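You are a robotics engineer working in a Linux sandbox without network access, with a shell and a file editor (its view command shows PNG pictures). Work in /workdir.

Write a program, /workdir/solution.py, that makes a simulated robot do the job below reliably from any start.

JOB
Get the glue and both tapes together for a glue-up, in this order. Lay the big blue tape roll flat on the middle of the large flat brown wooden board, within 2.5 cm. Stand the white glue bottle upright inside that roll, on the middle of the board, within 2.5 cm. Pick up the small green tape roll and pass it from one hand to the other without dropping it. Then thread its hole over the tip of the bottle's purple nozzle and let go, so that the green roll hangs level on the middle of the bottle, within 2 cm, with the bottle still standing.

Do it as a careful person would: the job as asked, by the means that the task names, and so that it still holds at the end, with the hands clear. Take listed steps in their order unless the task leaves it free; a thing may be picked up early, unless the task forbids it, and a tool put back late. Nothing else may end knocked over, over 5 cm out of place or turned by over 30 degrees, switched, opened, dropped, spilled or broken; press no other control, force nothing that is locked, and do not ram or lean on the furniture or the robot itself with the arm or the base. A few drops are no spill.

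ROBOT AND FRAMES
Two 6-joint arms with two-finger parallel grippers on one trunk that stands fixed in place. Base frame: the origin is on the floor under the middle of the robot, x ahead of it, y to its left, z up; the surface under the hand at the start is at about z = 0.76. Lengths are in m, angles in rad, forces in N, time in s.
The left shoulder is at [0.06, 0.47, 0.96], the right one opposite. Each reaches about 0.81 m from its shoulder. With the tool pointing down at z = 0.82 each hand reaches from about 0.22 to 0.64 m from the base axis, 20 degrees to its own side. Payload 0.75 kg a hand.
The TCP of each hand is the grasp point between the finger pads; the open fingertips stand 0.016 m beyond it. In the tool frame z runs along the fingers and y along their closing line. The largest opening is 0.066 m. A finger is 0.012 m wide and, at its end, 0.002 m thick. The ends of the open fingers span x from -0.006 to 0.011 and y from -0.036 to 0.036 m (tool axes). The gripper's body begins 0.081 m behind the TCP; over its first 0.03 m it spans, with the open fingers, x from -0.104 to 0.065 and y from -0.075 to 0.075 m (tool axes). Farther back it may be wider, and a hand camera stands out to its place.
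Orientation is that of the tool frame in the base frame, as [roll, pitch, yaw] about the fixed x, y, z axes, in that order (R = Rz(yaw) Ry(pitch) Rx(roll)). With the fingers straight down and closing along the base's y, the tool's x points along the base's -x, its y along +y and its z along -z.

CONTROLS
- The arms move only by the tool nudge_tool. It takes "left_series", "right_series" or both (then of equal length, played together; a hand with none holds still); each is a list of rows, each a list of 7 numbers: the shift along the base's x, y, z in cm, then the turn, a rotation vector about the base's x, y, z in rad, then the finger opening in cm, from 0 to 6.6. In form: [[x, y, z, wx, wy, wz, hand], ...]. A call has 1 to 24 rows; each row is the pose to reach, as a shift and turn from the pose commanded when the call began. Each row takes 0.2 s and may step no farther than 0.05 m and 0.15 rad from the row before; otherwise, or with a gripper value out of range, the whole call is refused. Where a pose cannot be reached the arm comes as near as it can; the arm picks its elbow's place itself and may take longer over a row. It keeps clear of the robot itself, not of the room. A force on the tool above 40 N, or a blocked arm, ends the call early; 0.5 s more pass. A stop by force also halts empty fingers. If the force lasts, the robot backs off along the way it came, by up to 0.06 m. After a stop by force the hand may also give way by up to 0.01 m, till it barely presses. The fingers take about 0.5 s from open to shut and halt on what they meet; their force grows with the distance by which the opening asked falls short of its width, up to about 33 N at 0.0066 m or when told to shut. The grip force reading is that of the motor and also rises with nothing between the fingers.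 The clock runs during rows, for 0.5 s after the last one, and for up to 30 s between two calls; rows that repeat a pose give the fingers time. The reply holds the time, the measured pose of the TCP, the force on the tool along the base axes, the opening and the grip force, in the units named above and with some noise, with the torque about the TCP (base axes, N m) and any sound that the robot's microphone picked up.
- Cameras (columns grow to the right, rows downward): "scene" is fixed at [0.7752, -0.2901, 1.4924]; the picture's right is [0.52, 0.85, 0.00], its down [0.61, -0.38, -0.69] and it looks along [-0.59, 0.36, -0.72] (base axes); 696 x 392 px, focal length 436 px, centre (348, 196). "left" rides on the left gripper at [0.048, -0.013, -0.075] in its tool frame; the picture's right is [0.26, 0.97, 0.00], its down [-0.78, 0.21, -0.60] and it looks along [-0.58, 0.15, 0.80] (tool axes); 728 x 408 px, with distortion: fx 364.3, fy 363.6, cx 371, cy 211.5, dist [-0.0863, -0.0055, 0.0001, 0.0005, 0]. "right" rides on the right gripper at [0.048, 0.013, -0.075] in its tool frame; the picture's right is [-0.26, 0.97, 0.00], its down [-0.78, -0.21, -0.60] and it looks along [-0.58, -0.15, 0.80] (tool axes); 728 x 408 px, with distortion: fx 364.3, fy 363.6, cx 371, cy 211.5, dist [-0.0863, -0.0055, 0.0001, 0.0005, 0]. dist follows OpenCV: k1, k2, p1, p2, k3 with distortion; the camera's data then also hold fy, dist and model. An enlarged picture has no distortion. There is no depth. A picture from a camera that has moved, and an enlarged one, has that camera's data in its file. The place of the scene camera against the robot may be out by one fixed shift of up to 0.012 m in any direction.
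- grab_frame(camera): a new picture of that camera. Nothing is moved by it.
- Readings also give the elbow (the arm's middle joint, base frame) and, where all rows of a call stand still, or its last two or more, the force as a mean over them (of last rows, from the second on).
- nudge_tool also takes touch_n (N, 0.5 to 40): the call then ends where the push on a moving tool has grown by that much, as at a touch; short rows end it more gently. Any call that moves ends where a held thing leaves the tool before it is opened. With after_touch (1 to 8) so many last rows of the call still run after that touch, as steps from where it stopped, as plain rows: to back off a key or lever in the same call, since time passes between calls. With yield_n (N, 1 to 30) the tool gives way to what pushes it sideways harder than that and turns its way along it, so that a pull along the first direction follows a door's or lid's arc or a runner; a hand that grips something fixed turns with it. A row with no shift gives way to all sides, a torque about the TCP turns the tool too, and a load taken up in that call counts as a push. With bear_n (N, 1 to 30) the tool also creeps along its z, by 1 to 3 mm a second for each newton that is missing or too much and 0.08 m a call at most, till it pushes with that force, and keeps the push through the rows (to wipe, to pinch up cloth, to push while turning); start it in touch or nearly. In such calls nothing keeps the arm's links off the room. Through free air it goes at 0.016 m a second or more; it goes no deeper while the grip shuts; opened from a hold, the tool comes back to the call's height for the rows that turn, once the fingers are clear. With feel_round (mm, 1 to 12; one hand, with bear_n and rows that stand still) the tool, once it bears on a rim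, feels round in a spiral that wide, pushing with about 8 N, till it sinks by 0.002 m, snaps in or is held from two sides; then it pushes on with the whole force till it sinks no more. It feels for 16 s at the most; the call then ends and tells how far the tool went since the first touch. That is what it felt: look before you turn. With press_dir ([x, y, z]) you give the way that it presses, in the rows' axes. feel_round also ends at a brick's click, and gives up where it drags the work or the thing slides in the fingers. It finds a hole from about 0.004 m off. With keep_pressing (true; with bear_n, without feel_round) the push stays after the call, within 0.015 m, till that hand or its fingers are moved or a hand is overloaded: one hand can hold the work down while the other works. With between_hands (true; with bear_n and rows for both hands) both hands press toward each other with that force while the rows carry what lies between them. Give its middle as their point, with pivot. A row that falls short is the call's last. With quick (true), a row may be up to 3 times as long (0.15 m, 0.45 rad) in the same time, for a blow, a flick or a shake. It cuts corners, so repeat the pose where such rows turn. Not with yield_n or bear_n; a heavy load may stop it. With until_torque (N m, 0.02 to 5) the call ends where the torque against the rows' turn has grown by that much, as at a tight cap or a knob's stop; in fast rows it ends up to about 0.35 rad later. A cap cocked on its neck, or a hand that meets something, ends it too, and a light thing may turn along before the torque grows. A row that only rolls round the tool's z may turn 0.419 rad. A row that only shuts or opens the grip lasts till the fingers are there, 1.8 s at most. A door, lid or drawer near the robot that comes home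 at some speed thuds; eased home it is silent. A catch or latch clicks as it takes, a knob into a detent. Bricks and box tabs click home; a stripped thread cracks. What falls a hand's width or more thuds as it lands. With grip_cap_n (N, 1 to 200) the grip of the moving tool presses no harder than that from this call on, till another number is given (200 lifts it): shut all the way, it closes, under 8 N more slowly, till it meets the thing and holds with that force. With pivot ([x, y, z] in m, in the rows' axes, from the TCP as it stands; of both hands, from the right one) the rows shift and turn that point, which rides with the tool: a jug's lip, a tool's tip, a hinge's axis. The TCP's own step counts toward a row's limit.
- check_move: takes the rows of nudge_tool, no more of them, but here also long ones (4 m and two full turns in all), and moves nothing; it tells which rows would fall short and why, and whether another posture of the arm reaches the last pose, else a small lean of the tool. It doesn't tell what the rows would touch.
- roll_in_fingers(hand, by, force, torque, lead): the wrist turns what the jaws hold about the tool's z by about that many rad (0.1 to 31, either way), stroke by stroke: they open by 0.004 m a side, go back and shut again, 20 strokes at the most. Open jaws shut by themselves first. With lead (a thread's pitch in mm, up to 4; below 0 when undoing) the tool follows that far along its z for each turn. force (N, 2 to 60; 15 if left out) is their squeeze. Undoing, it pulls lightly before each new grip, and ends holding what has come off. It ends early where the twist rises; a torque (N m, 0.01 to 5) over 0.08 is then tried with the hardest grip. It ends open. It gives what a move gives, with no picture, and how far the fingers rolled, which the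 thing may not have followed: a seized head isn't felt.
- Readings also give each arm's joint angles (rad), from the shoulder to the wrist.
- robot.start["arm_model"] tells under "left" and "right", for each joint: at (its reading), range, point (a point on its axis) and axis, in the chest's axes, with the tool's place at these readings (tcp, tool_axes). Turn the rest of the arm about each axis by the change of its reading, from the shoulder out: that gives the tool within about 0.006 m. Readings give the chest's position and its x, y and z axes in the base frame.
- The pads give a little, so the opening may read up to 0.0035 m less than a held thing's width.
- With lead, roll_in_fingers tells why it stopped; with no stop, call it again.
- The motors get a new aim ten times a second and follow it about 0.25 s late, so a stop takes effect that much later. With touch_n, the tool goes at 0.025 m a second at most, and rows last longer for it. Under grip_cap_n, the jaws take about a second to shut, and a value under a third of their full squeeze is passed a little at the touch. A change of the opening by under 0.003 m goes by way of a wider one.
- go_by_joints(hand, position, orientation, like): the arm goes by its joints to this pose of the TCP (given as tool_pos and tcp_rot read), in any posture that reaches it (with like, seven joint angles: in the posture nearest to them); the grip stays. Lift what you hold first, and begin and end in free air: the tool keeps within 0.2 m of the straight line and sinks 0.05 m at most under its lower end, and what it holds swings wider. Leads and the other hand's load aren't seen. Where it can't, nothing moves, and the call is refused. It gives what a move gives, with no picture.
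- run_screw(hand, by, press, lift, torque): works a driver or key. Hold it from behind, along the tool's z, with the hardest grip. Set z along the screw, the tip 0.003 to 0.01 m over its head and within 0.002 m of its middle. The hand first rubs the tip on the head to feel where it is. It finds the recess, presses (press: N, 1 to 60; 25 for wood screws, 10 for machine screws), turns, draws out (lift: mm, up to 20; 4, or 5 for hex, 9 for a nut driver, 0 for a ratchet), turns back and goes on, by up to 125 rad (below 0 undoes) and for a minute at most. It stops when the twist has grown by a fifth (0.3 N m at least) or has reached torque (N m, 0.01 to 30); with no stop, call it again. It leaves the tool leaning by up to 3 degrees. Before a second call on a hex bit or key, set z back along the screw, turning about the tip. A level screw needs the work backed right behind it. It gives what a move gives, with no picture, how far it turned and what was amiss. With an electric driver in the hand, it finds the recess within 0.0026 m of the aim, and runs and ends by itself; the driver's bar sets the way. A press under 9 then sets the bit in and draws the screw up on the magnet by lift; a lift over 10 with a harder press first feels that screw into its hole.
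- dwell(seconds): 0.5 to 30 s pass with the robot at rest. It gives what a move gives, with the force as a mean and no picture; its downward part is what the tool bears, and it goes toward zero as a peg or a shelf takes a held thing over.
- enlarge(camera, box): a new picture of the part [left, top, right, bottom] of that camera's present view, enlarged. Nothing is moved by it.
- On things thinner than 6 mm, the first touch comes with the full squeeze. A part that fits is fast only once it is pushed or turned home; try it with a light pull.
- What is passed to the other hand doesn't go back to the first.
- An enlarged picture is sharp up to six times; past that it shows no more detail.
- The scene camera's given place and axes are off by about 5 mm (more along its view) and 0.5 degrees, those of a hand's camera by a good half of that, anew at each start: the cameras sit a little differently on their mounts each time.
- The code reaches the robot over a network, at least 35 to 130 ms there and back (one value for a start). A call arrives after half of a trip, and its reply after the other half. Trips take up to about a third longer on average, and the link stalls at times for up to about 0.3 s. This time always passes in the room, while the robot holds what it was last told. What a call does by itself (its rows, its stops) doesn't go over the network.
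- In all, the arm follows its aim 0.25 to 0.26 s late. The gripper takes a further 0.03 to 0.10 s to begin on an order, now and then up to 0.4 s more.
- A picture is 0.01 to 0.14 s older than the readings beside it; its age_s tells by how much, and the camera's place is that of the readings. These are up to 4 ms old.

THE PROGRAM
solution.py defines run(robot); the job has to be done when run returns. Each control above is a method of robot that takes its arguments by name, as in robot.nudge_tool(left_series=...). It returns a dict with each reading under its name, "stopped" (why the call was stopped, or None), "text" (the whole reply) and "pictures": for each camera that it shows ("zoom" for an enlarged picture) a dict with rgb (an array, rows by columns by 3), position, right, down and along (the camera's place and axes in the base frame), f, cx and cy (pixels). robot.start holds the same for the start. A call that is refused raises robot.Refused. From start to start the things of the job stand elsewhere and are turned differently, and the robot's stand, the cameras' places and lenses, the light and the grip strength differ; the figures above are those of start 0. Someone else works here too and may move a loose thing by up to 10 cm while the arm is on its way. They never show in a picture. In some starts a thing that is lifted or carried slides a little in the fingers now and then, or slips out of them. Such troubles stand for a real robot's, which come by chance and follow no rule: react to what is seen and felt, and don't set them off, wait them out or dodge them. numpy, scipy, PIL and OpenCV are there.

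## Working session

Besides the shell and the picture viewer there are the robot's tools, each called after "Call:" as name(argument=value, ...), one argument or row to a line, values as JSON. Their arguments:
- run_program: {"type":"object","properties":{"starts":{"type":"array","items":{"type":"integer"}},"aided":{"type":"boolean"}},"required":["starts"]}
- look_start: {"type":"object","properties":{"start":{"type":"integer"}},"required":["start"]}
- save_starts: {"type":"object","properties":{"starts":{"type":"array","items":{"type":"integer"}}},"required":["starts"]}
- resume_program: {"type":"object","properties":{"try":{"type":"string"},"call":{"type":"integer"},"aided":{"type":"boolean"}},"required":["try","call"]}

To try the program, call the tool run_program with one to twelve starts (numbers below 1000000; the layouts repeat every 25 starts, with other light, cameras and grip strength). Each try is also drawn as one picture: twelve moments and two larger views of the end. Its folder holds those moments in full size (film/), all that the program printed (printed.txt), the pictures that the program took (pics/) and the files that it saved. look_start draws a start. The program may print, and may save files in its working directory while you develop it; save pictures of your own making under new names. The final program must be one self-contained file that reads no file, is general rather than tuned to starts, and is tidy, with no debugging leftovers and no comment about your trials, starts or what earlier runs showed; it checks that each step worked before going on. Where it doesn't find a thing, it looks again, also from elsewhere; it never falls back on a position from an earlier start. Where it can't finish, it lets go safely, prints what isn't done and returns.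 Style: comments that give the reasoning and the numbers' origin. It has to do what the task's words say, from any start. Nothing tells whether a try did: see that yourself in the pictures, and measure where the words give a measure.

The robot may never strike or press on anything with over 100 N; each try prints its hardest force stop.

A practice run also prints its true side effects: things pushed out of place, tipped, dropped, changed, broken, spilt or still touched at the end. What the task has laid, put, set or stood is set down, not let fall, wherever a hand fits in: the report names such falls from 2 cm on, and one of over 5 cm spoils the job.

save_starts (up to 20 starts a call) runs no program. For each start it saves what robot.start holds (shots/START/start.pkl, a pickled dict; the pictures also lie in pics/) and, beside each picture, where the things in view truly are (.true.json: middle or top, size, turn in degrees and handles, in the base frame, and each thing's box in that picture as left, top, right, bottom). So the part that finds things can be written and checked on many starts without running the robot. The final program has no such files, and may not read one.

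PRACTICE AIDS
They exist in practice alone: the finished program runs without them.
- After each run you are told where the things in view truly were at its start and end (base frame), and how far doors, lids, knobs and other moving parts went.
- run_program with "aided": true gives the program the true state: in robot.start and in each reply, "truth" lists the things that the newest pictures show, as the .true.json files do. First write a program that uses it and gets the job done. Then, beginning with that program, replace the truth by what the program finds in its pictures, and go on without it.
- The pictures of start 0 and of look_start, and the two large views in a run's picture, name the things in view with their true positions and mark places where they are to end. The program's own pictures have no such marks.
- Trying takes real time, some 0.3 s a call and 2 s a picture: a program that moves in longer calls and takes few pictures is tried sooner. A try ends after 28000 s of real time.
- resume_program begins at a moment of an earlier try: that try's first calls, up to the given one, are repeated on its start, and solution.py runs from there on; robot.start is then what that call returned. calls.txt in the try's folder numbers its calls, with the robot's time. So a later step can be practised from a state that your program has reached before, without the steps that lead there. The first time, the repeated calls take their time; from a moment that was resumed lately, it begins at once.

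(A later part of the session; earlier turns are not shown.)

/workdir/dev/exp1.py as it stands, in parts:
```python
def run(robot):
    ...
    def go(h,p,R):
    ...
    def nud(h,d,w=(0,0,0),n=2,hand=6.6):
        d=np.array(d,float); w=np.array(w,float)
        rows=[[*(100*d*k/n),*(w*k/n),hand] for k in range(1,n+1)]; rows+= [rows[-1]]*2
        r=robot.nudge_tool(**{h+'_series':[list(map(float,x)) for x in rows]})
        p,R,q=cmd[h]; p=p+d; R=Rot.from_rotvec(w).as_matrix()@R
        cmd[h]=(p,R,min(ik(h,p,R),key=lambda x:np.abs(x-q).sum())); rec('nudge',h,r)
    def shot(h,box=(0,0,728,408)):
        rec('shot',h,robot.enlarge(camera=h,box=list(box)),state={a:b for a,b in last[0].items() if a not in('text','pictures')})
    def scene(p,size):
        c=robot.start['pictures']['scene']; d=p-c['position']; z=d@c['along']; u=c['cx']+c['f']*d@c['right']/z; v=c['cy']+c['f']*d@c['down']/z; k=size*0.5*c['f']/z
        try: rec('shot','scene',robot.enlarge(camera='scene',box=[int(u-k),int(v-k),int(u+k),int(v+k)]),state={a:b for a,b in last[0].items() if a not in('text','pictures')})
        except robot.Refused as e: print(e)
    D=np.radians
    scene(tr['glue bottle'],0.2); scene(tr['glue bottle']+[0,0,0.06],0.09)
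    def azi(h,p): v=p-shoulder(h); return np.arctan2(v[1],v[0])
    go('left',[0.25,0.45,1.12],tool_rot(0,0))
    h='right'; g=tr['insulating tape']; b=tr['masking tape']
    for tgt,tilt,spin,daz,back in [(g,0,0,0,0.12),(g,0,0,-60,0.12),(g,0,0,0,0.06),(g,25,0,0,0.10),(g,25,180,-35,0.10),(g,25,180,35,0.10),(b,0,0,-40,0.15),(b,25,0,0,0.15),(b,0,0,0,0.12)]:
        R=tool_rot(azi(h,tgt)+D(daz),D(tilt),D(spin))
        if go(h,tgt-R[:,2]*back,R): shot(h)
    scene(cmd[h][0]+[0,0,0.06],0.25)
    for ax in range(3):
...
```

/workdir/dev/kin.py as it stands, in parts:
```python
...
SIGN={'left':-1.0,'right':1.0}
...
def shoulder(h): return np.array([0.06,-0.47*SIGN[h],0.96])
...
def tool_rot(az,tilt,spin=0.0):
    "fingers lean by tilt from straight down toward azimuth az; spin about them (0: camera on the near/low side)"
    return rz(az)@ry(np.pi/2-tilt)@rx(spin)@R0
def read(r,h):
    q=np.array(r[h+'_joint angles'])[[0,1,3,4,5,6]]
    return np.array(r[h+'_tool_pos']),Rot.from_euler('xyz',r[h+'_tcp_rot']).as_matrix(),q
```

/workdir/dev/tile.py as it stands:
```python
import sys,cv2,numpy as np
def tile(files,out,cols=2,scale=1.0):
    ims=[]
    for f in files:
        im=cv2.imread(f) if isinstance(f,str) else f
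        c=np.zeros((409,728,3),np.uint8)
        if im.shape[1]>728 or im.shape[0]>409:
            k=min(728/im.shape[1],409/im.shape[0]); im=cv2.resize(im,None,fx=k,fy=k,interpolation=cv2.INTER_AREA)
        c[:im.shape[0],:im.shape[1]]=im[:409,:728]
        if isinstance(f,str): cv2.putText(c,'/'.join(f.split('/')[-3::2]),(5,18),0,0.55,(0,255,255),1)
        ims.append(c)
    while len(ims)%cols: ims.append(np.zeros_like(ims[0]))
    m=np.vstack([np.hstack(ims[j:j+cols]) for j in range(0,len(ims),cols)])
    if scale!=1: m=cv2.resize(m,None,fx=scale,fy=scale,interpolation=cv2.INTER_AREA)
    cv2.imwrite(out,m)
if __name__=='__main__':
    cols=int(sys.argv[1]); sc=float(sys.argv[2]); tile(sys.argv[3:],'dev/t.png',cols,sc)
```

```bash
cd /workdir; mkdir -p dev/src; cat > dev/src/a_geom.py <<'E'
import itertools

import cv2
import numpy as np
from scipy.spatial.transform import Rotation

DEG = np.pi / 180
UP = np.array([0.0, 0.0, 1.0])
HANDS = ("left", "right")
OTHER = {"left": "right", "right": "left"}
BENCH_Z = 0.76          # height of the bench top, from the job's description
OPEN = 0.066            # the largest opening of the fingers


# ---------------------------------------------------------------------------------------------
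# Poses are 4 x 4 matrices. A small move is six numbers: a shift and a rotation vector, both in
# base axes, the turn being about the pose's own origin (as in the rows of nudge_tool).
# ---------------------------------------------------------------------------------------------

def rot(vector):
    return Rotation.from_rotvec(vector).as_matrix()


def rot_x(a):
    c, s = np.cos(a), np.sin(a)
    return np.array([[1, 0, 0], [0, c, -s], [0, s, c]])


def rot_y(a):
    c, s = np.cos(a), np.sin(a)
    return np.array([[c, 0, s], [0, 1, 0], [-s, 0, c]])


def rot_z(a):
    c, s = np.cos(a), np.sin(a)
    return np.array([[c, -s, 0], [s, c, 0], [0, 0, 1]])


def pose(position=(0, 0, 0), axes=np.eye(3)):
    T = np.eye(4)
    T[:3, :3], T[:3, 3] = axes, position
    return T


def inverse(T):
    return pose(-T[:3, :3].T @ T[:3, 3], T[:3, :3].T)


def to_world(T, points):
    return points @ T[:3, :3].T + T[:3, 3]


def to_local(T, points):
    return (points - T[:3, 3]) @ T[:3, :3]


def shifted(T, shift):
    return pose(T[:3, 3] + shift, T[:3, :3])


def moved(T, move):
    return pose(T[:3, 3] + move[:3], rot(move[3:]) @ T[:3, :3])


def move_between(start, end):
    turn = Rotation.from_matrix(end[:3, :3] @ start[:3, :3].T).as_rotvec()
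    return np.r_[end[:3, 3] - start[:3, 3], turn]


def norm(v):
    return np.linalg.norm(v, axis=-1)


def heading(v):
    return np.arctan2(v[1], v[0])


def lean(T):
    """The angle between a pose's z axis and the vertical."""
    return np.arccos(np.clip(T[2, 2], -1, 1))


def levelled(T):
    """The pose turned the shortest way so that its z axis points up."""
    axis = np.cross(T[:3, 2], UP)
    return moved(T, np.r_[0, 0, 0, axis / (norm(axis) + 1e-12) * lean(T)])


def outside(*gaps):
    """Distance to a solid, from the distances beyond its faces that stand at right angles."""
    gaps = np.stack(gaps)
    return np.sqrt((np.maximum(gaps, 0) ** 2).sum(0)) + np.minimum(gaps.max(0), 0)


def box_distance(points, low, high):
    return outside(*np.moveaxis(np.maximum(np.array(low) - points, points - np.array(high)), -1, 0))


def rod_distance(points, a, b, radius):
    along = np.clip((points - a) @ (b - a) / ((b - a) @ (b - a)), 0, 1)
    return norm(points - a - along[..., None] * (b - a)) - radius


def oval(half_x, half_y, z, power=2.0, count=64):
    """Points on a level superellipse (power 2: an ellipse)."""
    a = np.linspace(0, 2 * np.pi, count, endpoint=False)
    radius = (np.abs(np.cos(a)) ** power + np.abs(np.sin(a)) ** power) ** (-1 / power)
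    return np.stack([half_x * radius * np.cos(a), half_y * radius * np.sin(a), np.full(count, z)], 1)
E
cat > dev/src/b_things.py <<'E'


# ---------------------------------------------------------------------------------------------
# The things of the job. Each has convex parts of one colour (for its outline in a picture) and
# a distance function (for what it hides and what may touch it). Its origin is the middle of its
# underside. The sizes were measured on the things themselves.
# ---------------------------------------------------------------------------------------------

class Roll:
    headings = (0.0,)

    def __init__(self, colour, radius, core, hole, height):
        self.colour, self.radius, self.core, self.hole, self.height = colour, radius, core, hole, height
        self.wall = (radius + hole) / 2     # radius of the middle of the wall
        self.mark = np.array([0, 0, height])
        self.parts = [(colour, np.vstack([oval(radius, radius, z) for z in (0, height)]))]

    def distance(self, p):
        return outside(np.abs(norm(p[..., :2]) - self.wall) - (self.radius - self.hole) / 2,
                       np.abs(p[..., 2] - self.height / 2) - self.height / 2)


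class Board:
    headings = np.arange(0, np.pi, np.pi / 12)
    colour, radius, height = "wood", 0.092, 0.020
    half = (0.080, 0.045)
    mark = np.array([0, 0, height])
    parts = [("wood", np.array(list(itertools.product((-half[0], half[0]), (-half[1], half[1]), (0, height)))))]

    def distance(self, p):
        return box_distance(p, (-self.half[0], -self.half[1], 0), (*self.half, self.height))


class Bottle:
    headings = np.arange(0, np.pi, np.pi / 6)
    colour, radius, height = "purple", 0.034, 0.175
    # Height, half width, half depth and superellipse power, from the foot up.
    body = np.array([[0.0, 0.030, 0.018, 2.6], [0.004, 0.033, 0.021, 2.6], [0.102, 0.033, 0.021, 2.6],
                     [0.128, 0.0125, 0.0125, 2.0]])
    # Height and radius.
    cap = np.array([[0.132, 0.015], [0.147, 0.015], [0.151, 0.007]])
    nozzle = np.array([[0.151, 0.007], [0.175, 0.0035]])
    mark = np.array([0, 0, 0.148])          # about the middle of all that is purple on top

    def __init__(self):
        self.parts = [("purple", np.vstack([oval(r, r, z) for z, r in self.cap])),
                      ("purple", np.vstack([oval(r, r, z, count=32) for z, r in self.nozzle])),
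                      ("white", np.vstack([oval(a, b, z, power) for z, a, b, power in self.body]))]

    def distance(self, p):
        z, across = p[..., 2], norm(p[..., :2]) + 1e-9
        a, b, power = (np.interp(z, self.body[:, 0], self.body[:, k]) for k in (1, 2, 3))
        scale = (np.abs(p[..., 0] / a) ** power + np.abs(p[..., 1] / b) ** power) ** (1 / power) + 1e-9
        top = np.vstack([self.cap, self.nozzle[1:]])
        return np.minimum(outside(across * (1 - 1 / scale), np.maximum(-z, z - top[0, 0])),
                          outside(across - np.interp(z, *top.T), np.maximum(top[0, 0] - z, z - self.height)))

    @staticmethod
    def plain(p):
        """False where the dark labels on the two broad faces make the outline unusable."""
        return (p[:, 2] < 0.006) | (p[:, 2] > 0.087) | (np.abs(p[:, 0]) > 0.031)


SHAPES = {"blue": Roll("blue", 0.056, 0.041, 0.038, 0.025),
          "green": Roll("green", 0.031, 0.0203, 0.0175, 0.019),
          "board": Board(), "bottle": Bottle()}
E
cat > dev/src/c_vision.py <<'E'


# ---------------------------------------------------------------------------------------------
# Seeing: the things' outlines are fitted to colour edges in all pictures of one moment at once.
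# The poses of the things and of the hands that carry the cameras are solved for together, so
# the degrees by which a hand lies off its readings are measured instead of trusted.
# ---------------------------------------------------------------------------------------------

# Hue range (degrees) and least saturation of each colour, wide enough for the cameras' casts.
COLOURS = {"blue": (203, 240, 0.24), "green": (88, 165, 0.19), "purple": (248, 305, 0.22), "wood": (6, 38, 0.22)}


def ramp(x, zero, one):
    return np.clip((x - zero) / (one - zero), 0, 1)


def sample(image, pixels):
    pixels = pixels.astype(np.float32)
    return cv2.remap(image, pixels[..., 0], pixels[..., 1], cv2.INTER_LINEAR, borderMode=cv2.BORDER_REPLICATE)


class View:
    """A picture without distortion, from a camera that sits at `mount` on the named carrier."""

    def __init__(self, picture, carrier, mount):
        self.carrier, self.mount = carrier, mount
        self.rgb = picture["rgb"].astype(np.float32) / 255
        self.size = np.array(self.rgb.shape[1::-1])
        self.f = picture["f"]
        # The given centre counts from the picture's corner; arrays count from the first pixel's middle.
        self.centre = np.array([picture["cx"], picture["cy"]]) - 0.5
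        self.maps = {}

    def camera(self, poses):
        return poses[self.carrier] @ self.mount

    def project(self, camera, points):
        p = to_local(camera, points)
        return self.centre + self.f * p[..., :2] / np.maximum(p[..., 2:], 1e-3), p[..., 2]

    def ray(self, camera, pixel):
        return camera[:3, :3] @ np.r_[(pixel - self.centre) / self.f, 1]

    def contains(self, pixels, border=0):
        return np.all((pixels >= border) & (pixels <= self.size - 1 - border), axis=-1)

    def colour(self, name):
        """How much each pixel has the colour, from 0 to 1."""
        if name not in self.maps:
            smooth = cv2.GaussianBlur(self.rgb, (0, 0), 0.7)
            hue, saturation, value = cv2.split(cv2.cvtColor(smooth, cv2.COLOR_RGB2HSV))
            if name == "white":
                score = smooth.min(2) * ramp(saturation, 0.36, 0.24)
            else:
                low, high, least = COLOURS[name]
                score = (ramp(hue, low - 5, low + 5) * ramp(hue, high + 5, high - 5)
                         * ramp(saturation, least - 0.05, least + 0.05) * ramp(saturation * value, 0.025, 0.055))
            self.maps[name] = score.astype(np.float32)
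        return self.maps[name]


def camera_pose(picture):
    axes = np.stack([picture["right"], picture["down"], picture["along"]], 1)
    return pose(picture["position"], Rotation.from_matrix(axes).as_matrix())


def loop_points(corners, pixels, depth, count):
    """Points spread along a closed outline, and its outward normals in the picture."""
    sides = np.roll(pixels, -1, 0) - pixels
    lengths = norm(sides) + 1e-9
    ends = np.cumsum(lengths)
    count = int(np.clip(ends[-1] / 3, 16, count))
    at = (np.arange(count) + 0.5) * ends[-1] / count
    i = np.searchsorted(ends, at)
    j = (i + 1) % len(pixels)
    t = 1 - (ends[i] - at) / lengths[i]
    t = t * depth[i] / (t * depth[i] + (1 - t) * depth[j])     # even steps in the picture, not in space
    normals = np.stack([sides[i, 1], -sides[i, 0]], 1) / lengths[i, None]
    normals *= np.sign(((pixels[i] - pixels.mean(0)) * normals).sum(1))[:, None]
    return corners[i] + t[:, None] * (corners[j] - corners[i]), normals


def silhouette(view, camera, shape, T):
    """The loops that bound a thing's colours: (colour, corners, pixels, depths, +1 or -1 for a hole)."""
    loops = []
    for colour, corners in shape.parts:
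        pixels, depth = view.project(camera, to_world(T, corners))
        if depth.min() < 0.008:
            return []
        hull = cv2.convexHull(pixels.astype(np.float32), returnPoints=False)[:, 0]
        loops.append((colour, corners[hull], pixels[hull], depth[hull], 1))
    if isinstance(shape, Roll):
        eye = to_local(T, camera[:3, 3])
        face = shape.height if eye[2] > shape.height / 2 else 0.0
        # The rim of the cardboard core shows unless the face is seen almost edge-on.
        if abs(eye[2] - shape.height / 2) - shape.height / 2 > 0.15 * norm(eye):
            corners = oval(shape.core, shape.core, face)
            loops.append((shape.colour, corners, *view.project(camera, to_world(T, corners)), -1))
    return loops


def outline(view, poses, name, solids=()):
    """Per colour, the points of a thing's outline (in its own frame) that this view can show,
    with their normals pointing away from the colour. `solids` are distance functions of
    whatever may stand in front."""
    shape, T, camera = SHAPES[name], poses[name], view.camera(poses)
    loops, pieces = silhouette(view, camera, shape, T), []
    for k, (colour, corners, pixels, depth, side) in enumerate(loops):
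        points, normals = loop_points(corners, pixels, depth, 140)
        at, _ = view.project(camera, to_world(T, points))
        keep = view.contains(at, 5)
        if name == "bottle":
            for other in {0, 1} - {k}:      # cap and nozzle merge with each other and cover the body
                hull = loops[other][2].astype(np.float32)
                keep &= np.array([cv2.pointPolygonTest(hull, tuple(p), True) < -2 for p in at])
            if colour == "white":
                keep &= shape.plain(points)
        keep[keep] = ~hidden(to_world(T, points[keep]), camera[:3, 3], solids)
        if keep.any():
            pieces.append((colour, points[keep], side * normals[keep]))
    return pieces


def hidden(points, eye, solids):
    """Which points' lines of sight pass through a solid (stepping by the distance to the nearest)."""
    blocked = np.zeros(len(points), bool)
    if len(points) and solids:
        length = norm(eye - points)
        way, t = (eye - points) / length[:, None], np.full(len(points), 0.004)
        for _ in range(24):
            gap = np.min([solid(points + way * t[:, None]) for solid in solids], 0)
            blocked |= (gap < 0.0005) & (t < length - 0.02)
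            t = np.minimum(t + np.maximum(gap, 0.002), length)
    return blocked


def find_edges(view, colour, pixels, normals, reach):
    """Along each normal, the offset of the nearest clear end of the colour, and whether there is one."""
    steps = np.arange(-reach - 4, reach + 5)
    across = np.stack([-normals[:, 1], normals[:, 0]], 1)

    def profile(image, offsets):
        line = pixels[:, None] + offsets[..., None] * normals[:, None]
        return np.mean([sample(image, line + k * across[:, None]) for k in (-1.2, 0, 1.2)], 0)

    # White differs from its background by brightness alone; a quarter of the range is a clear step.
    level = profile(view.colour(colour), steps[None]) * (4 if colour == "white" else 1)
    inner = (level[:, :-8] + level[:, 1:-7] + level[:, 2:-6] + level[:, 3:-5]) / 4
    outer = (level[:, 5:-3] + level[:, 6:-2] + level[:, 7:-1] + level[:, 8:]) / 4
    drop = inner - outer
    padded = np.pad(drop, ((0, 0), (1, 1)), constant_values=np.inf)
    peak = (drop >= padded[:, :-2]) & (drop >= padded[:, 2:]) & (drop > 0.45)
    merit = np.where(peak, np.minimum(drop, 1) - 0.5 * np.abs(steps[4:-4]) / reach, -9)
    coarse = steps[4:-4][merit.argmax(1)]
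    # The edge lies where the picture is half way between the colours on its two sides.
    fine = np.arange(-3, 3.1, 0.5)
    rgb = profile(view.rgb, coarse[:, None] + fine)
    contrast = rgb[:, :2].mean(1) - rgb[:, -2:].mean(1)
    share = ((rgb - rgb[:, -2:].mean(1)[:, None]) * contrast[:, None]).sum(2) / (norm(contrast)[:, None] ** 2 + 1e-6)
    return coarse - 3.25 + 0.5 * ramp(share, 0.2, 0.8).sum(1), peak.any(1)


def stencils(view, camera, name, T, scale):
    """Per colour, a small picture that is positive on the thing and negative in a band around it;
    and where its corner lies in the view, both scaled."""
    loops = silhouette(view, camera, SHAPES[name], T)
    if not loops:
        return {}, None
    pixels = (np.vstack([loop[2] for loop in loops]) + 0.5) * scale - 0.5
    band = max(2, int(0.008 * view.f * scale / loops[0][3].mean()))
    corner = np.floor(pixels.min(0)).astype(int) - band
    size = np.ceil(pixels.max(0)).astype(int) + band + 1 - corner
    if size.max() > 3 * view.size.max() * scale:
        return {}, None
    masks = {}
    for colour, _, loop, _, side in loops:
        mask = masks.setdefault(colour, np.zeros(size[::-1], np.uint8))
        cv2.fillConvexPoly(mask, np.int32(((loop + 0.5) * scale - 0.5 - corner) * 16), int(side > 0), shift=4)
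    if "white" in masks:
        masks["white"] &= 1 - masks["purple"]
    result = {}
    for colour, mask in masks.items():
        rim = cv2.dilate(mask, np.ones((2 * band + 1,) * 2, np.uint8)) - mask
        result[colour] = (mask / max(mask.sum(), 1) - 0.7 * rim / max(rim.sum(), 1)).astype(np.float32)
    return result, corner


def match(view, poses, name, reach):
    """The shift (at most `reach` pixels) that best lays a thing's colours on the view, and how well."""
    camera, shape = view.camera(poses), SHAPES[name]
    depth = max(to_local(camera, to_world(poses[name], shape.mark))[2], 0.03)
    scale = min(1.0, depth / view.f / 0.001)        # a millimetre to the pixel is enough
    weights, corner = stencils(view, camera, name, poses[name], scale)
    if not weights:
        return np.zeros(2), 0.0
    n, score = max(int(reach * scale), 1), 0
    for colour, stencil in weights.items():
        small = cv2.resize(view.colour(colour), None, fx=scale, fy=scale, interpolation=cv2.INTER_AREA)
        window = cv2.warpAffine(small, np.float32([[1, 0, n - corner[0]], [0, 1, n - corner[1]]]),
                                (stencil.shape[1] + 2 * n, stencil.shape[0] + 2 * n))
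        score = score + cv2.matchTemplate(window, stencil, cv2.TM_CCORR)
    offsets = np.stack(np.meshgrid(np.arange(-n, n + 1), np.arange(-n, n + 1)), -1)
    best = np.unravel_index((score - 0.1 * (norm(offsets) / n) ** 2).argmax(), score.shape)
    return offsets[best] / scale, float(score[best])


def solve(poses, priors, marks):
    """Robust least squares for the poses named in `priors` (name: expected pose, six spreads).
    Each mark says that points of a thing lie on given lines in a view:
    (view, name, points, pixels on the lines, the lines' normals, spread in pixels, outlier bound)."""
    poses = dict(poses)
    slot = {name: slice(6 * k, 6 * k + 6) for k, name in enumerate(priors)}
    for _ in range(4):
        stiffness = np.concatenate([np.asarray(spread) ** -2.0 for _, spread in priors.values()])
        H = np.diag(stiffness)
        g = stiffness * np.concatenate([move_between(poses[name], T) for name, (T, _) in priors.items()])
        for view, name, points, pixels, normals, spread, bound in marks:
            camera, world = view.camera(poses), to_world(poses[name], points)
            at, depth = view.project(camera, world)
            error = ((pixels - at) * normals).sum(1)
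            slope = np.c_[view.f * normals, -((at - view.centre) * normals).sum(1)] / depth[:, None] @ camera[:3, :3].T
            J = np.zeros((len(points), len(g)))
            for owner, sign in ((name, 1), (view.carrier, -1)):
                if owner in slot:
                    J[:, slot[owner]] = sign * np.c_[slope, np.cross(world - poses[owner][:3, 3], slope)]
            weight = 1 / (1 + (error / bound) ** 2) ** 2 / spread ** 2
            H += J.T @ (J * weight[:, None])
            g += J.T @ (error * weight)
        step = np.linalg.solve(H, g)
        for name in slot:
            poses[name] = moved(poses[name], step[slot[name]])
    return poses


def fit(poses, priors, pairs, solids, reaches=(18, 12, 8, 5, 4, 4)):
    """Fits the poses to the edges of each (view, thing) pair. Gives the poses and, for each pair,
    how many outline points found their edge and how many could have."""
    for reach in reaches:
        marks = []
        for view, name in pairs:
            for colour, points, normals in outline(view, poses, name, solids(poses, name, view)):
                pixels, depth = view.project(view.camera(poses), to_world(poses[name], points))
                offset, found = find_edges(view, colour, pixels, normals, reach)
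                # Neighbouring points err alike, so each counts as 1.5 px or 0.6 mm of shape error off.
                blur = np.hypot(1.0, 0.0004 * view.f / depth.mean())
                marks.append((view, name, points[found], (pixels + offset[:, None] * normals)[found], normals[found],
                              1.5 * blur * (2 if colour == "white" else 1), max(0.4 * reach, 1.2 * blur), len(points)))
        poses = solve(poses, priors, [mark[:7] for mark in marks])
    support = {pair: np.zeros(2) for pair in pairs}
    for view, name, points, pixels, normals, _, bound, count in marks:
        at, _ = view.project(view.camera(poses), to_world(poses[name], points))
        support[view, name] += (np.abs(((pixels - at) * normals).sum(1)) < bound).sum(), count
    return poses, support


def anchor(view, poses, name, shift):
    """A mark that pulls a thing's picture by the shift that match() found."""
    point = SHAPES[name].mark
    pixel, _ = view.project(view.camera(poses), to_world(poses[name], point))
    return view, name, np.array([point, point]), np.array([pixel + shift] * 2), np.eye(2), 3.0, 1e4
E
cat > dev/lib.py <<'E'
import glob,os,pickle,json
_here=os.path.dirname(os.path.abspath(__file__))
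for _f in sorted(glob.glob(_here+'/src/*.py')): exec(compile(open(_f).read(),_f,'exec'))
np.set_printoptions(linewidth=220,suppress=True,precision=1)
NAMES={'masking tape':'blue','insulating tape':'green','walnut offcut':'board','glue bottle':'bottle'}
def truth_poses(tr):
    return {NAMES[t['name']]:pose([*t['centre'][:2],t['foot_top_z'][0]],rot_z(t['yaw']*DEG)) for t in tr if t['name'] in NAMES}
def readpose(r,h): return pose(r[h+'_tool_pos'],Rotation.from_euler('xyz',r[h+'_tcp_rot']).as_matrix())
def draw(view,poses,names,solids=None,k=1):
    im=cv2.resize((view.rgb[:,:,::-1]*255).astype(np.uint8),None,fx=k,fy=k,interpolation=cv2.INTER_CUBIC)
    for n in names:
        for colour,pts,nr in outline(view,poses,n,solids(poses,n,view) if solids else ()):
            px,_=view.project(view.camera(poses),to_world(poses[n],pts))
            off,ok=find_edges(view,colour,px,nr,4)
            for p,o,g in zip(px,off,ok):
                cv2.circle(im,tuple(np.int32(((p+0.5)*k-0.5)*16)),16,(0,255,255) if g and abs(o)<1.6 else (0,0,255),-1,shift=4)
    return im
E
cat > dev/an2.py <<'E'
import sys,time; sys.path.insert(0,'dev')
from lib import *
from tile import tile
log=pickle.load(open('runs/005_start0/log.pkl','rb'))
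T0=truth_poses(json.load(open('shots/0/pics/000_scene.true.json'))['things'])
def solids(poses,name,view): return [lambda p,n=n: SHAPES[n].distance(to_local(poses[n],p)) for n in SHAPES if n!=name]
ims=[]; out=[]
for k,e in enumerate(log):
    if e['kind']!='shot': continue
    h=e['hand']; pic=e['r']['pictures']['zoom']; poses=dict(T0)
    if h=='scene':
        if k>2: continue
        poses[h]=camera_pose(pic); v=View(pic,h,np.eye(4)); sp=[0.01]*3+[0.01]*3; main='bottle'
    else:
        poses[h]=readpose(e['state'],h); v=View(pic,h,inverse(poses[h])@camera_pose(pic)); sp=[0.01]*3+[0.07]*3
        main='bottle' if h=='left' else min(('blue','green'),key=lambda n:norm(T0[n][:3,3]-poses[h][:3,3]))
    R=poses[h]; pr={h:(R,sp)}; t=time.time()
    sh,sc=match(v,poses,main,90)
    poses=solve(poses,pr,[anchor(v,poses,main,sh)])
    poses,sup=fit(poses,pr,[(v,main)],solids)
    d1=move_between(R,poses[h])
    poses,sup=fit(poses,pr,[(v,n) for n in SHAPES],solids,(8,5,4,4))
    d=move_between(R,poses[h])
    print(k,h[0],main,'%.2f'%sc,'one',d1[:3]*1000,d1[3:]/DEG,'all',d[:3]*1000,d[3:]/DEG,' '.join('%d/%d'%tuple(s) for s in sup.values()),'%.1f'%(time.time()-t))
    ims.append(draw(v,poses,SHAPES,solids)); out.append((k,h,v,poses))
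pickle.dump(out,open('dev/fit5.pkl','wb'))
tile(ims[:2]+[ims[i] for i in (2,5,9,10)]+ims[-7:-1],'dev/t.png',3,0.95)
E
python3 dev/an2.py
```

```text
0 s bottle 1.24 one [ 16.6 -15.7   0.3] [ 0.  -0.4 -0.1] all [11.2 -5.5  1.5] [-0.5 -0.7  0.1] 195/197 0/0 53/54 126/198 0.3
1 s bottle 1.16 one [ 18.6 -19.2  14.7] [-0.3 -0.7 -0. ] all [ 18.6 -19.2  14.7] [-0.3 -0.7 -0. ] 0/0 0/0 0/0 169/227 0.2
4 r green 0.89 one [ 4.5  2.  -3. ] [-1.5 -0.7  0. ] all [ 1.6  0.9 -2.7] [-0.9 -2.3  0.7] 72/199 178/184 115/121 7/16 0.3
6 r green 0.88 one [ 4.8 -0.8 -3. ] [-0.6 -0.2 -0.3] all [ 4.3 -1.3 -3. ] [-0.3 -0.5 -1.6] 0/0 181/189 11/81 0/0 0.2
8 r green 0.92 one [ 1.8  1.3 -2.8] [-0.9 -1.3  0.4] all [ 1.1  1.2 -2.8] [-0.7 -2.   1. ] 82/226 232/234 77/87 0/10 0.3
10 r green 0.95 one [-0.4  4.  -1.7] [-0.6 -1.1  0.8] all [-0.7  3.6 -1.9] [-0.4 -1.4  1. ] 57/146 173/180 89/93 46/65 0.4
12 r green 0.95 one [-1.5  5.7 -1.7] [ 0.6 -1.1  0.7] all [-1.8  5.  -2. ] [ 0.7 -1.4  1.5] 46/47 200/200 0/0 0/0 0.3
14 r green 0.87 one [-3.6 -1.4 -5.3] [-1.  -0.9  0.7] all [-3.6 -1.4 -5.3] [-1.  -0.9  0.7] 0/0 205/205 0/0 0/0 0.2
16 r blue 0.74 one [ 0.5  2.6 -4.4] [-0.6 -2.7 -0. ] all [ 0.2  3.5 -4.5] [-1.  -2.8 -0.7] 241/242 0/0 84/140 60/92 0.3
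18 r blue 0.88 one [-2.   5.3 -2.5] [-0.7 -1.7 -0.2] all [-1.9  5.  -2.3] [-0.7 -1.9  0.3] 248/254 0/0 87/114 60/101 0.2
20 r blue 0.81 one [ 0.5  3.  -4.4] [-0.8 -2.6 -0. ] all [ 0.2  3.7 -4.3] [-1.1 -2.8 -0.5] 252/254 0/0 83/116 17/66 0.3
23 r blue 0.80 one [ 0.8  3.3 -4.1] [-0.8 -2.6 -0.1] all [ 0.4  3.9 -4.1] [-1.2 -2.8 -0.5] 251/252 0/0 84/115 18/66 0.3
25 r blue 0.79 one [ 0.6  3.1 -4.3] [-0.8 -2.6 -0.3] all [ 0.3  3.8 -4.2] [-1.2 -2.7 -0.5] 248/251 0/0 86/117 20/67 0.2
27 r blue 0.77 one [ 0.7  3.5 -4.2] [-0.9 -2.5 -0.6] all [ 0.3  4.1 -4.1] [-1.2 -2.7 -0.5] 243/247 0/0 86/118 19/68 0.2
29 r blue 0.73 one [ 0.7  3.2 -4.2] [-0.9 -2.5 -0.4] all [ 0.2  3.7 -4. ] [-1.2 -2.7 -0.5] 240/245 0/0 87/120 19/68 0.3
31 r blue 0.72 one [ 0.7  3.2 -4.2] [-0.9 -2.5 -0.5] all [ 0.2  3.8 -4.1] [-1.2 -2.7 -0.5] 240/245 0/0 87/118 19/68 0.3
33 r blue 0.75 one [ 0.9  3.  -4. ] [-0.8 -2.5 -0.5] all [ 0.4  3.6 -3.9] [-1.2 -2.8 -0.6] 242/247 0/0 85/117 19/66 0.3
35 r blue 0.77 one [ 0.6  3.4 -4.3] [-0.9 -2.5 -0.5] all [ 0.2  4.  -4.2] [-1.2 -2.8 -0.6] 246/249 0/0 82/114 18/62 0.3
37 r blue 0.80 one [ 0.5  3.3 -4. ] [-0.8 -2.7 -0. ] all [ 0.3  3.9 -4. ] [-1.2 -2.8 -0.5] 249/255 0/0 78/111 16/55 0.2
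39 r blue 0.82 one [ 0.4  3.  -4.3] [-0.8 -2.7  0.1] all [ 0.2  3.6 -4.2] [-1.1 -2.8 -0.5] 255/261 0/0 76/109 14/49 0.2
41 r blue 0.82 one [ 0.4  3.1 -4.2] [-0.8 -2.7 -0.1] all [ 0.2  3.7 -4.1] [-1.1 -2.8 -0.5] 262/268 0/0 74/107 12/46 0.3
43 r blue 0.80 one [ 0.6  3.1 -4.2] [-0.8 -2.6 -0.1] all [ 0.4  3.7 -4.1] [-1.2 -2.7 -0.5] 260/266 0/0 76/109 14/46 0.3
45 r blue 0.80 one [ 0.4  3.  -4.3] [-0.8 -2.7  0.3] all [ 0.2  3.6 -4.1] [-1.2 -2.8 -0.5] 253/262 0/0 77/111 13/51 0.3
47 r blue 0.81 one [ 0.4  3.1 -4.1] [-0.8 -2.6 -0.2] all [ 0.1  3.7 -4. ] [-1.1 -2.8 -0.6] 250/251 0/0 80/112 15/63 0.2
49 r blue 0.76 one [ 0.7  3.3 -4.3] [-0.8 -2.6 -0.4] all [ 0.4  3.9 -4.2] [-1.2 -2.8 -0.6] 247/247 0/0 80/111 15/68 0.3
51 r blue 0.72 one [ 0.4  3.2 -4.3] [-0.8 -2.7 -0.3] all [ 0.2  4.  -4.2] [-1.2 -2.8 -0.7] 243/243 0/0 81/109 13/74 0.3
53 r blue 0.68 one [ 0.4  3.3 -4.5] [-0.8 -2.6 -0.5] all [ 0.2  4.  -4.5] [-1.2 -2.8 -0.7] 231/231 0/0 80/108 14/79 0.3
55 r blue 0.69 one [ 0.2  3.  -4.3] [-0.8 -2.7 -0.4] all [ 0.   3.8 -4.3] [-1.2 -2.8 -0.7] 241/241 0/0 78/106 13/65 0.3
57 r blue 0.79 one [ 0.5  3.2 -4.3] [-0.8 -2.6 -0.3] all [ 0.3  3.8 -4.3] [-1.2 -2.8 -0.5] 246/249 0/0 74/104 14/51 0.3
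59 r blue 0.82 one [ 0.1  2.9 -4.1] [-0.8 -2.7 -0.2] all [ 0.   3.5 -4.1] [-1.1 -2.8 -0.4] 249/259 0/0 68/104 10/38 0.3
61 r blue 0.80 one [ 0.5  2.9 -4.3] [-0.8 -2.7 -0. ] all [ 0.4  3.5 -4.2] [-1.2 -2.7 -0.4] 254/264 0/0 68/104 8/37 0.3
63 r blue 0.79 one [ 0.4  2.9 -4. ] [-0.9 -2.7 -0.1] all [ 0.3  3.5 -3.8] [-1.3 -2.7 -0.4] 268/280 0/0 73/107 10/35 0.3
65 r blue 0.80 one [ 0.5  2.9 -3.9] [-0.9 -2.7 -0. ] all [ 0.3  3.5 -3.7] [-1.2 -2.7 -0.4] 268/280 0/0 71/109 9/34 0.3
67 r blue 0.78 one [ 0.6  3.  -4.3] [-0.8 -2.7  0.2] all [ 0.4  3.6 -4.1] [-1.2 -2.7 -0.4] 269/280 0/0 76/111 12/38 0.2
69 r blue 0.80 one [ 0.6  3.3 -4.2] [-0.9 -2.6  0.2] all [ 0.3  3.9 -4.1] [-1.2 -2.7 -0.5] 253/262 0/0 78/111 17/49 0.2
71 r blue 0.80 one [ 0.6  3.  -4.1] [-0.8 -2.6 -0. ] all [ 0.3  3.7 -4.1] [-1.2 -2.8 -0.5] 251/259 0/0 80/114 17/55 0.2
73 r blue 0.81 one [ 0.5  3.  -4.3] [-0.8 -2.6  0.1] all [ 0.2  3.6 -4.2] [-1.1 -2.8 -0.5] 252/259 0/0 85/117 18/56 0.3
75 r blue 0.80 one [ 0.6  3.3 -4.3] [-0.8 -2.6  0.1] all [ 0.1  3.8 -4.2] [-1.1 -2.8 -0.5] 252/259 0/0 84/120 18/60 0.2
77 r blue 0.81 one [ 0.5  3.3 -4.1] [-0.8 -2.6  0. ] all [ 0.1  3.9 -4. ] [-1.1 -2.8 -0.5] 254/262 0/0 87/122 19/60 0.2
79 r blue 0.82 one [ 0.3  3.2 -4.4] [-0.9 -2.6  0. ] all [-0.1  3.7 -4.3] [-1.1 -2.8 -0.5] 252/258 0/0 87/120 20/62 0.3
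81 r blue 0.80 one [ 0.5  3.2 -4.3] [-0.8 -2.7  0.1] all [ 0.2  3.7 -4.2] [-1.1 -2.8 -0.5] 250/255 0/0 87/118 19/63 0.3
83 r blue 0.82 one [ 0.6  3.  -4.3] [-0.8 -2.6 -0.1] all [ 0.2  3.6 -4.2] [-1.1 -2.8 -0.5] 251/256 0/0 82/115 17/58 0.3
85 r blue 0.80 one [ 0.4  3.2 -4.3] [-0.8 -2.6 -0. ] all [ 0.1  3.9 -4.2] [-1.2 -2.8 -0.5] 250/255 0/0 80/113 17/58 0.2
87 r blue 0.81 one [ 0.8  3.3 -4.1] [-0.8 -2.6 -0.1] all [ 0.4  3.9 -4. ] [-1.2 -2.8 -0.6] 249/253 0/0 79/111 17/58 0.3
89 r blue 0.80 one [ 0.5  3.  -4.1] [-0.8 -2.5 -0. ] all [ 0.1  3.6 -4. ] [-1.2 -2.8 -0.5] 248/251 0/0 80/109 17/58 0.3
91 r blue 0.80 one [ 0.6  3.3 -4.2] [-0.8 -2.6 -0.3] all [ 0.4  4.  -4.1] [-1.2 -2.8 -0.5] 248/252 0/0 77/109 16/56 0.2
93 r blue 0.80 one [ 0.4  3.2 -4.3] [-0.8 -2.6 -0. ] all [ 0.2  3.9 -4.2] [-1.2 -2.7 -0.5] 249/255 0/0 76/111 16/57 0.2
97 l bottle 1.15 one [-18.9  -6.6   6.2] [ 3.  -1.6 -3.7] all [-14.5  -6.5   4.1] [ 2.8 -1.  -4.1] 148/206 0/95 104/118 86/116 0.3
100 l bottle 1.16 one [-18.8  -7.4   6.1] [ 3.2 -1.4 -2.8] all [-15.2  -6.3   3.6] [ 3.  -0.7 -4.1] 82/148 0/76 114/140 105/148 0.3
103 l bottle 1.16 one [-19.1  -6.9   5.9] [ 2.9 -1.7 -3.8] all [-14.4  -6.6   3.8] [ 2.8 -1.  -4.2] 140/215 6/101 116/123 94/126 0.3
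106 l bottle 1.11 one [-12.5   6.    5.5] [-0.4 -1.7 -1.5] all [-14.4   1.2   7.5] [ 1.1 -1.9  0.1] 2/231 5/53 31/64 76/109 0.3
109 l bottle 1.08 one [-14.6   4.7   4. ] [-0.  -3.3 -0.5] all [-13.5   5.3   4. ] [ 0.3 -3.5 -1.4] 0/174 10/60 12/59 80/132 0.3
112 l bottle 0.98 one [-19.8   5.3   2.3] [ 1.5 -4.5 -2.7] all [-17.4   1.2   3.5] [ 1.4 -3.8 -1.8] 0/0 0/0 46/49 125/187 0.2
115 l bottle 1.27 one [-9.7  9.8  2.4] [ 2.5 -3.4 -1.2] all [-7.4  6.6  1.6] [ 3.3 -3.3 -1.6] 71/169 48/68 68/75 105/133 0.4
```

View /workdir/dev/t.png

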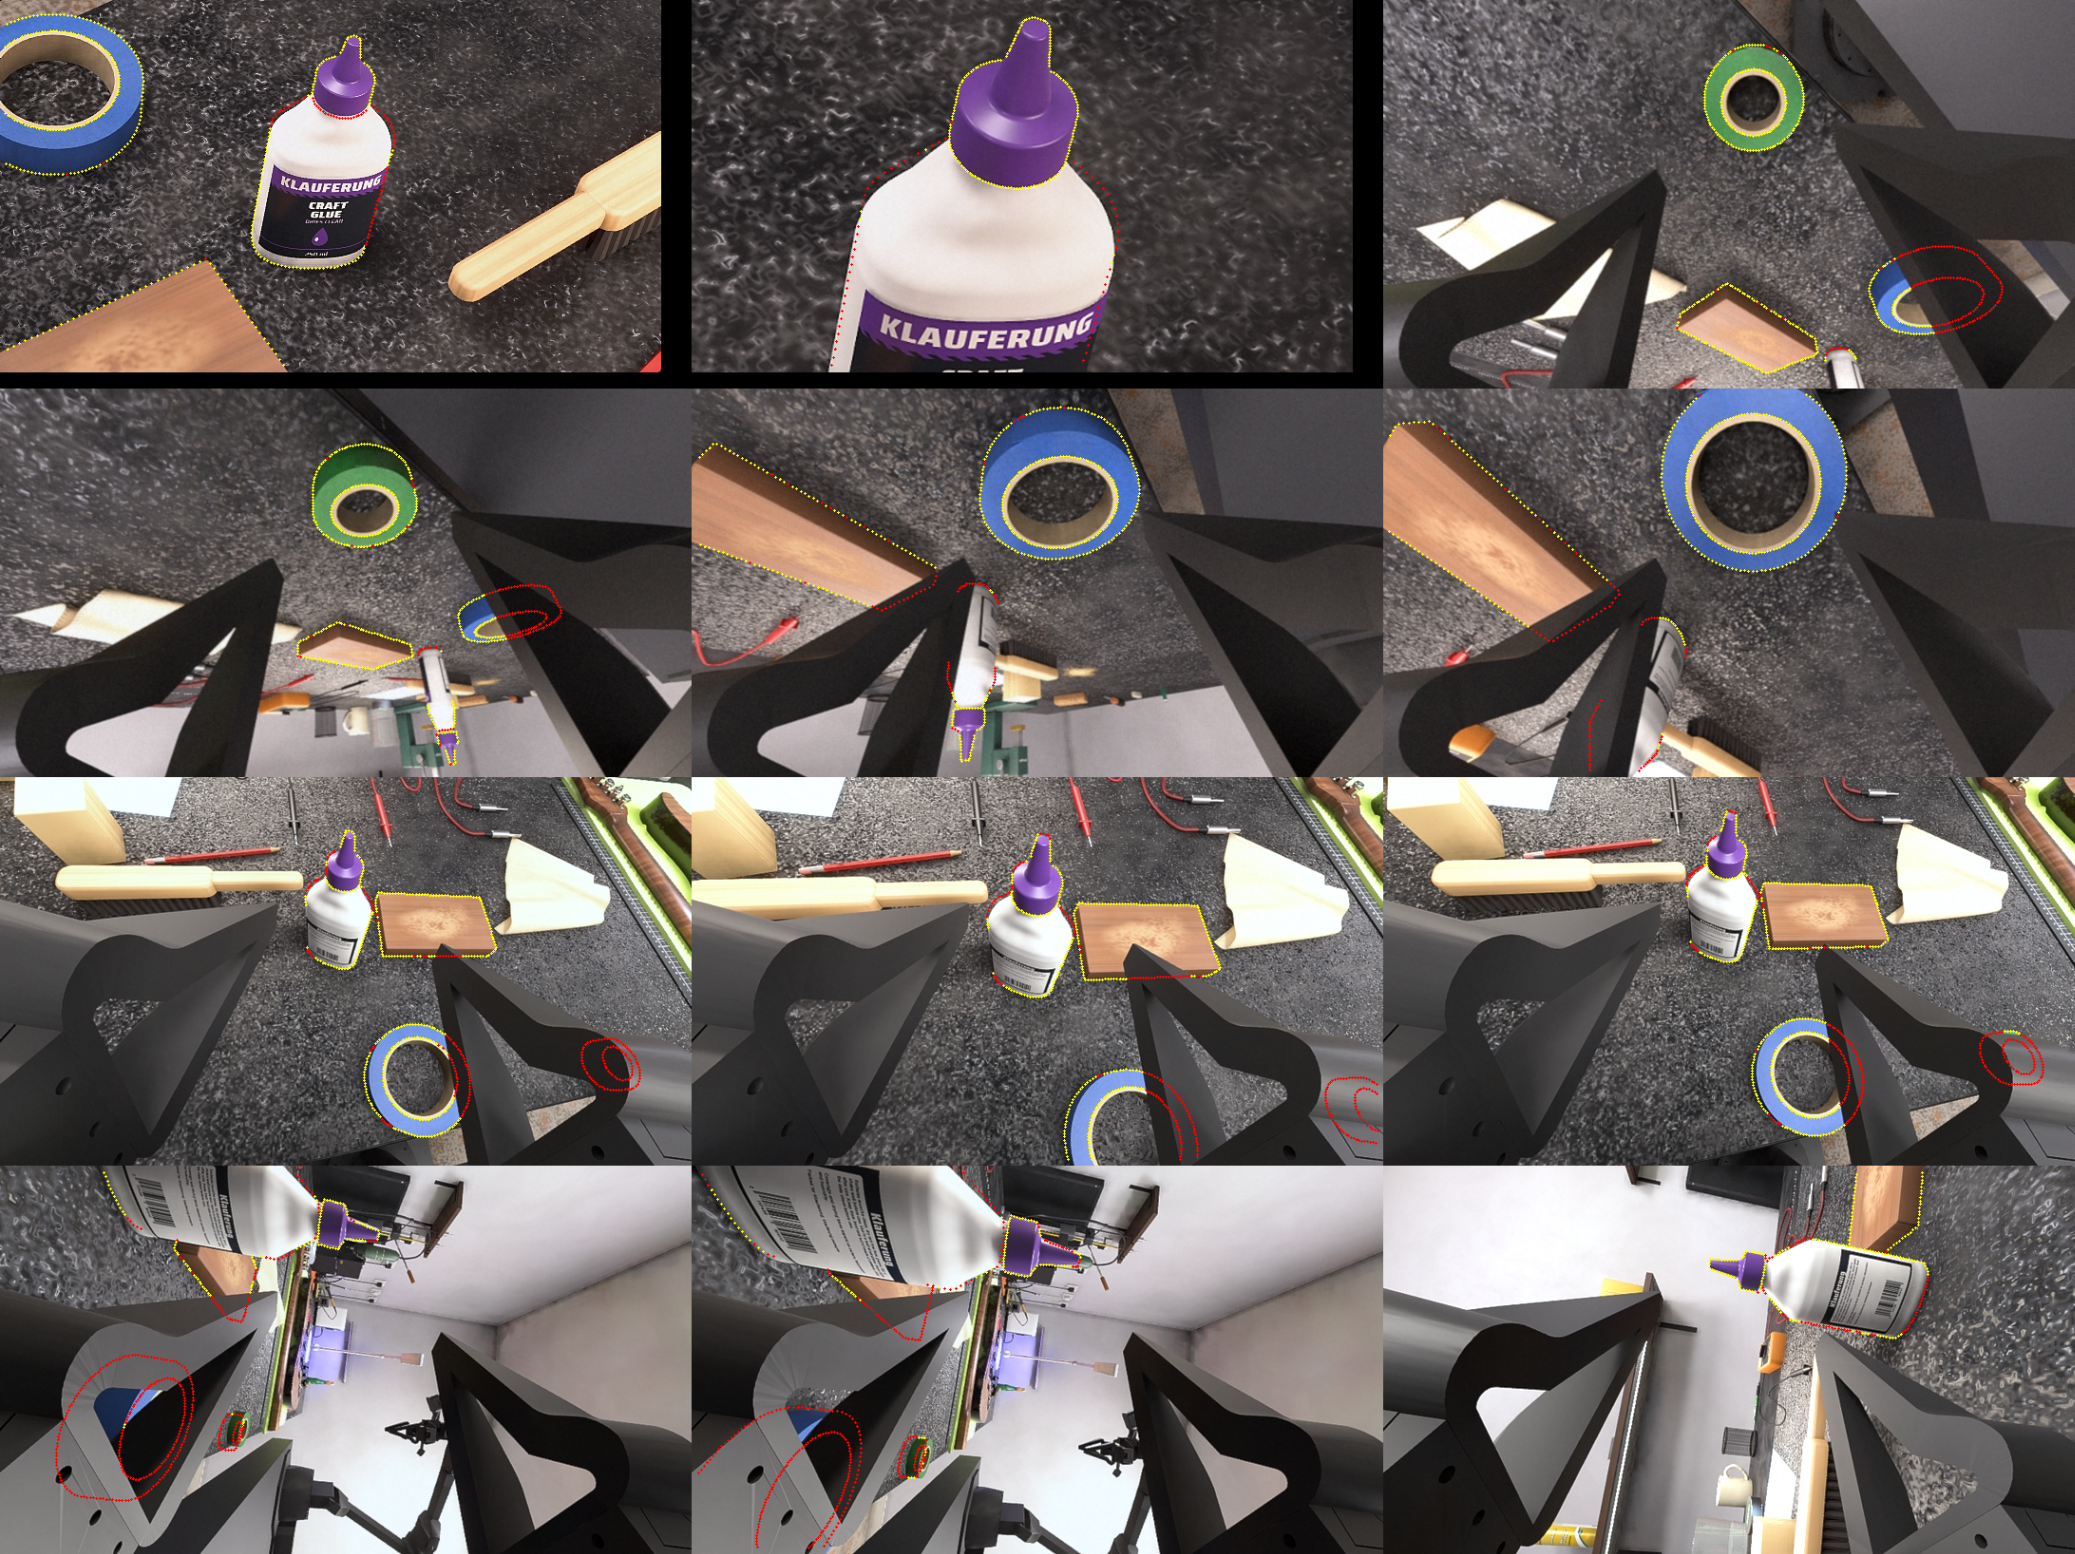

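```bash
cd /workdir
python3 - <<'E'
s=open('/workdir/dev/exp1.py').read()
head=s[:s.index("    scene(tr['glue bottle'],0.2)")]
tail='''
    rng=np.random.default_rng(1)
    def azi(h,p): v=p-shoulder(h); return np.arctan2(v[1],v[0])
    go('left',[0.25,0.45,1.12],tool_rot(0,0)); go('right',[0.25,-0.45,1.12],tool_rot(0,0))
    bottle=tr['glue bottle']; c=bottle+[0,0,0.05]
    scene(bottle,0.19); scene(bottle+[0,0,0.06],0.09)
    def zoom_on(h,p,size):
        r=robot.grab_frame(camera=h); k=r['pictures'][h]; d=p-k['position']; z=d@k['along']; u=k['cx']+k['f']*d@k['right']/z; v=k['cy']+k['f']*d@k['down']/z; s=size*0.5*k['f']/z
        shot(h,[int(max(u-s,0)),int(max(v-s,0)),int(min(u+s,728)),int(min(v+s,408))])
    for h in ('left','right'):
        for tilt,spin,daz,back,up in [(60,180,40,0.16,0.0),(60,180,-35,0.16,0),(35,180,60,0.16,0),(80,180,-25,0.15,0.03),(20,0,0,0.2,0),(45,0,25,0.22,-0.05)]:
            R=tool_rot(azi(h,c)+D(daz),D(tilt),D(spin))
            if go(h,c-R[:,2]*back+[0,0,up],R):
                shot(h); zoom_on(h,bottle,0.2)
                p=cmd[h][0]; go(h,p+[0,0,0.12],R)
        go(h,[0.25,0.45*(1 if h=='left' else -1),1.12],tool_rot(0,0))
        for w in (6.6,4.4,2.0,0.0,6.6):
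            nud(h,[0,0,0],n=4,hand=w); shot(h)
    for h in ('left','right'):
        for dist,tilt,spin,daz,z in [(0.35,0,0,0,1.0),(0.5,0,0,0,0.98),(0.62,30,0,0,1.0),(0.45,60,180,30,1.05),(0.68,60,180,30,1.05),(0.55,90,90,0,1.08),(0.72,90,90,0,1.08)]:
            az=-SIGN[h]*-0.5
            az=0.5*SIGN[h]
            p=shoulder(h)+dist*np.array([np.cos(az),np.sin(az),0]); p[2]=z
            if not go(h,p,tool_rot(az+D(daz),D(tilt),D(spin))): continue
            off=np.zeros(3)
            for k in range(14):
                new=rng.uniform(-0.025,0.025,3); nud(h,new-off,n=int(rng.choice([2,5])),w=rng.normal(0,0.02,3)); off=new
        go(h,[0.25,0.45*(1 if h=='left' else -1),1.12],tool_rot(0,0))
    pickle.dump(log,open('log.pkl','wb'))
'''
open('/workdir/dev/exp2.py','w').write(head+tail)
E
cat dev/kin.py dev/exp2.py > solution.py
```

```text
(no output)
```

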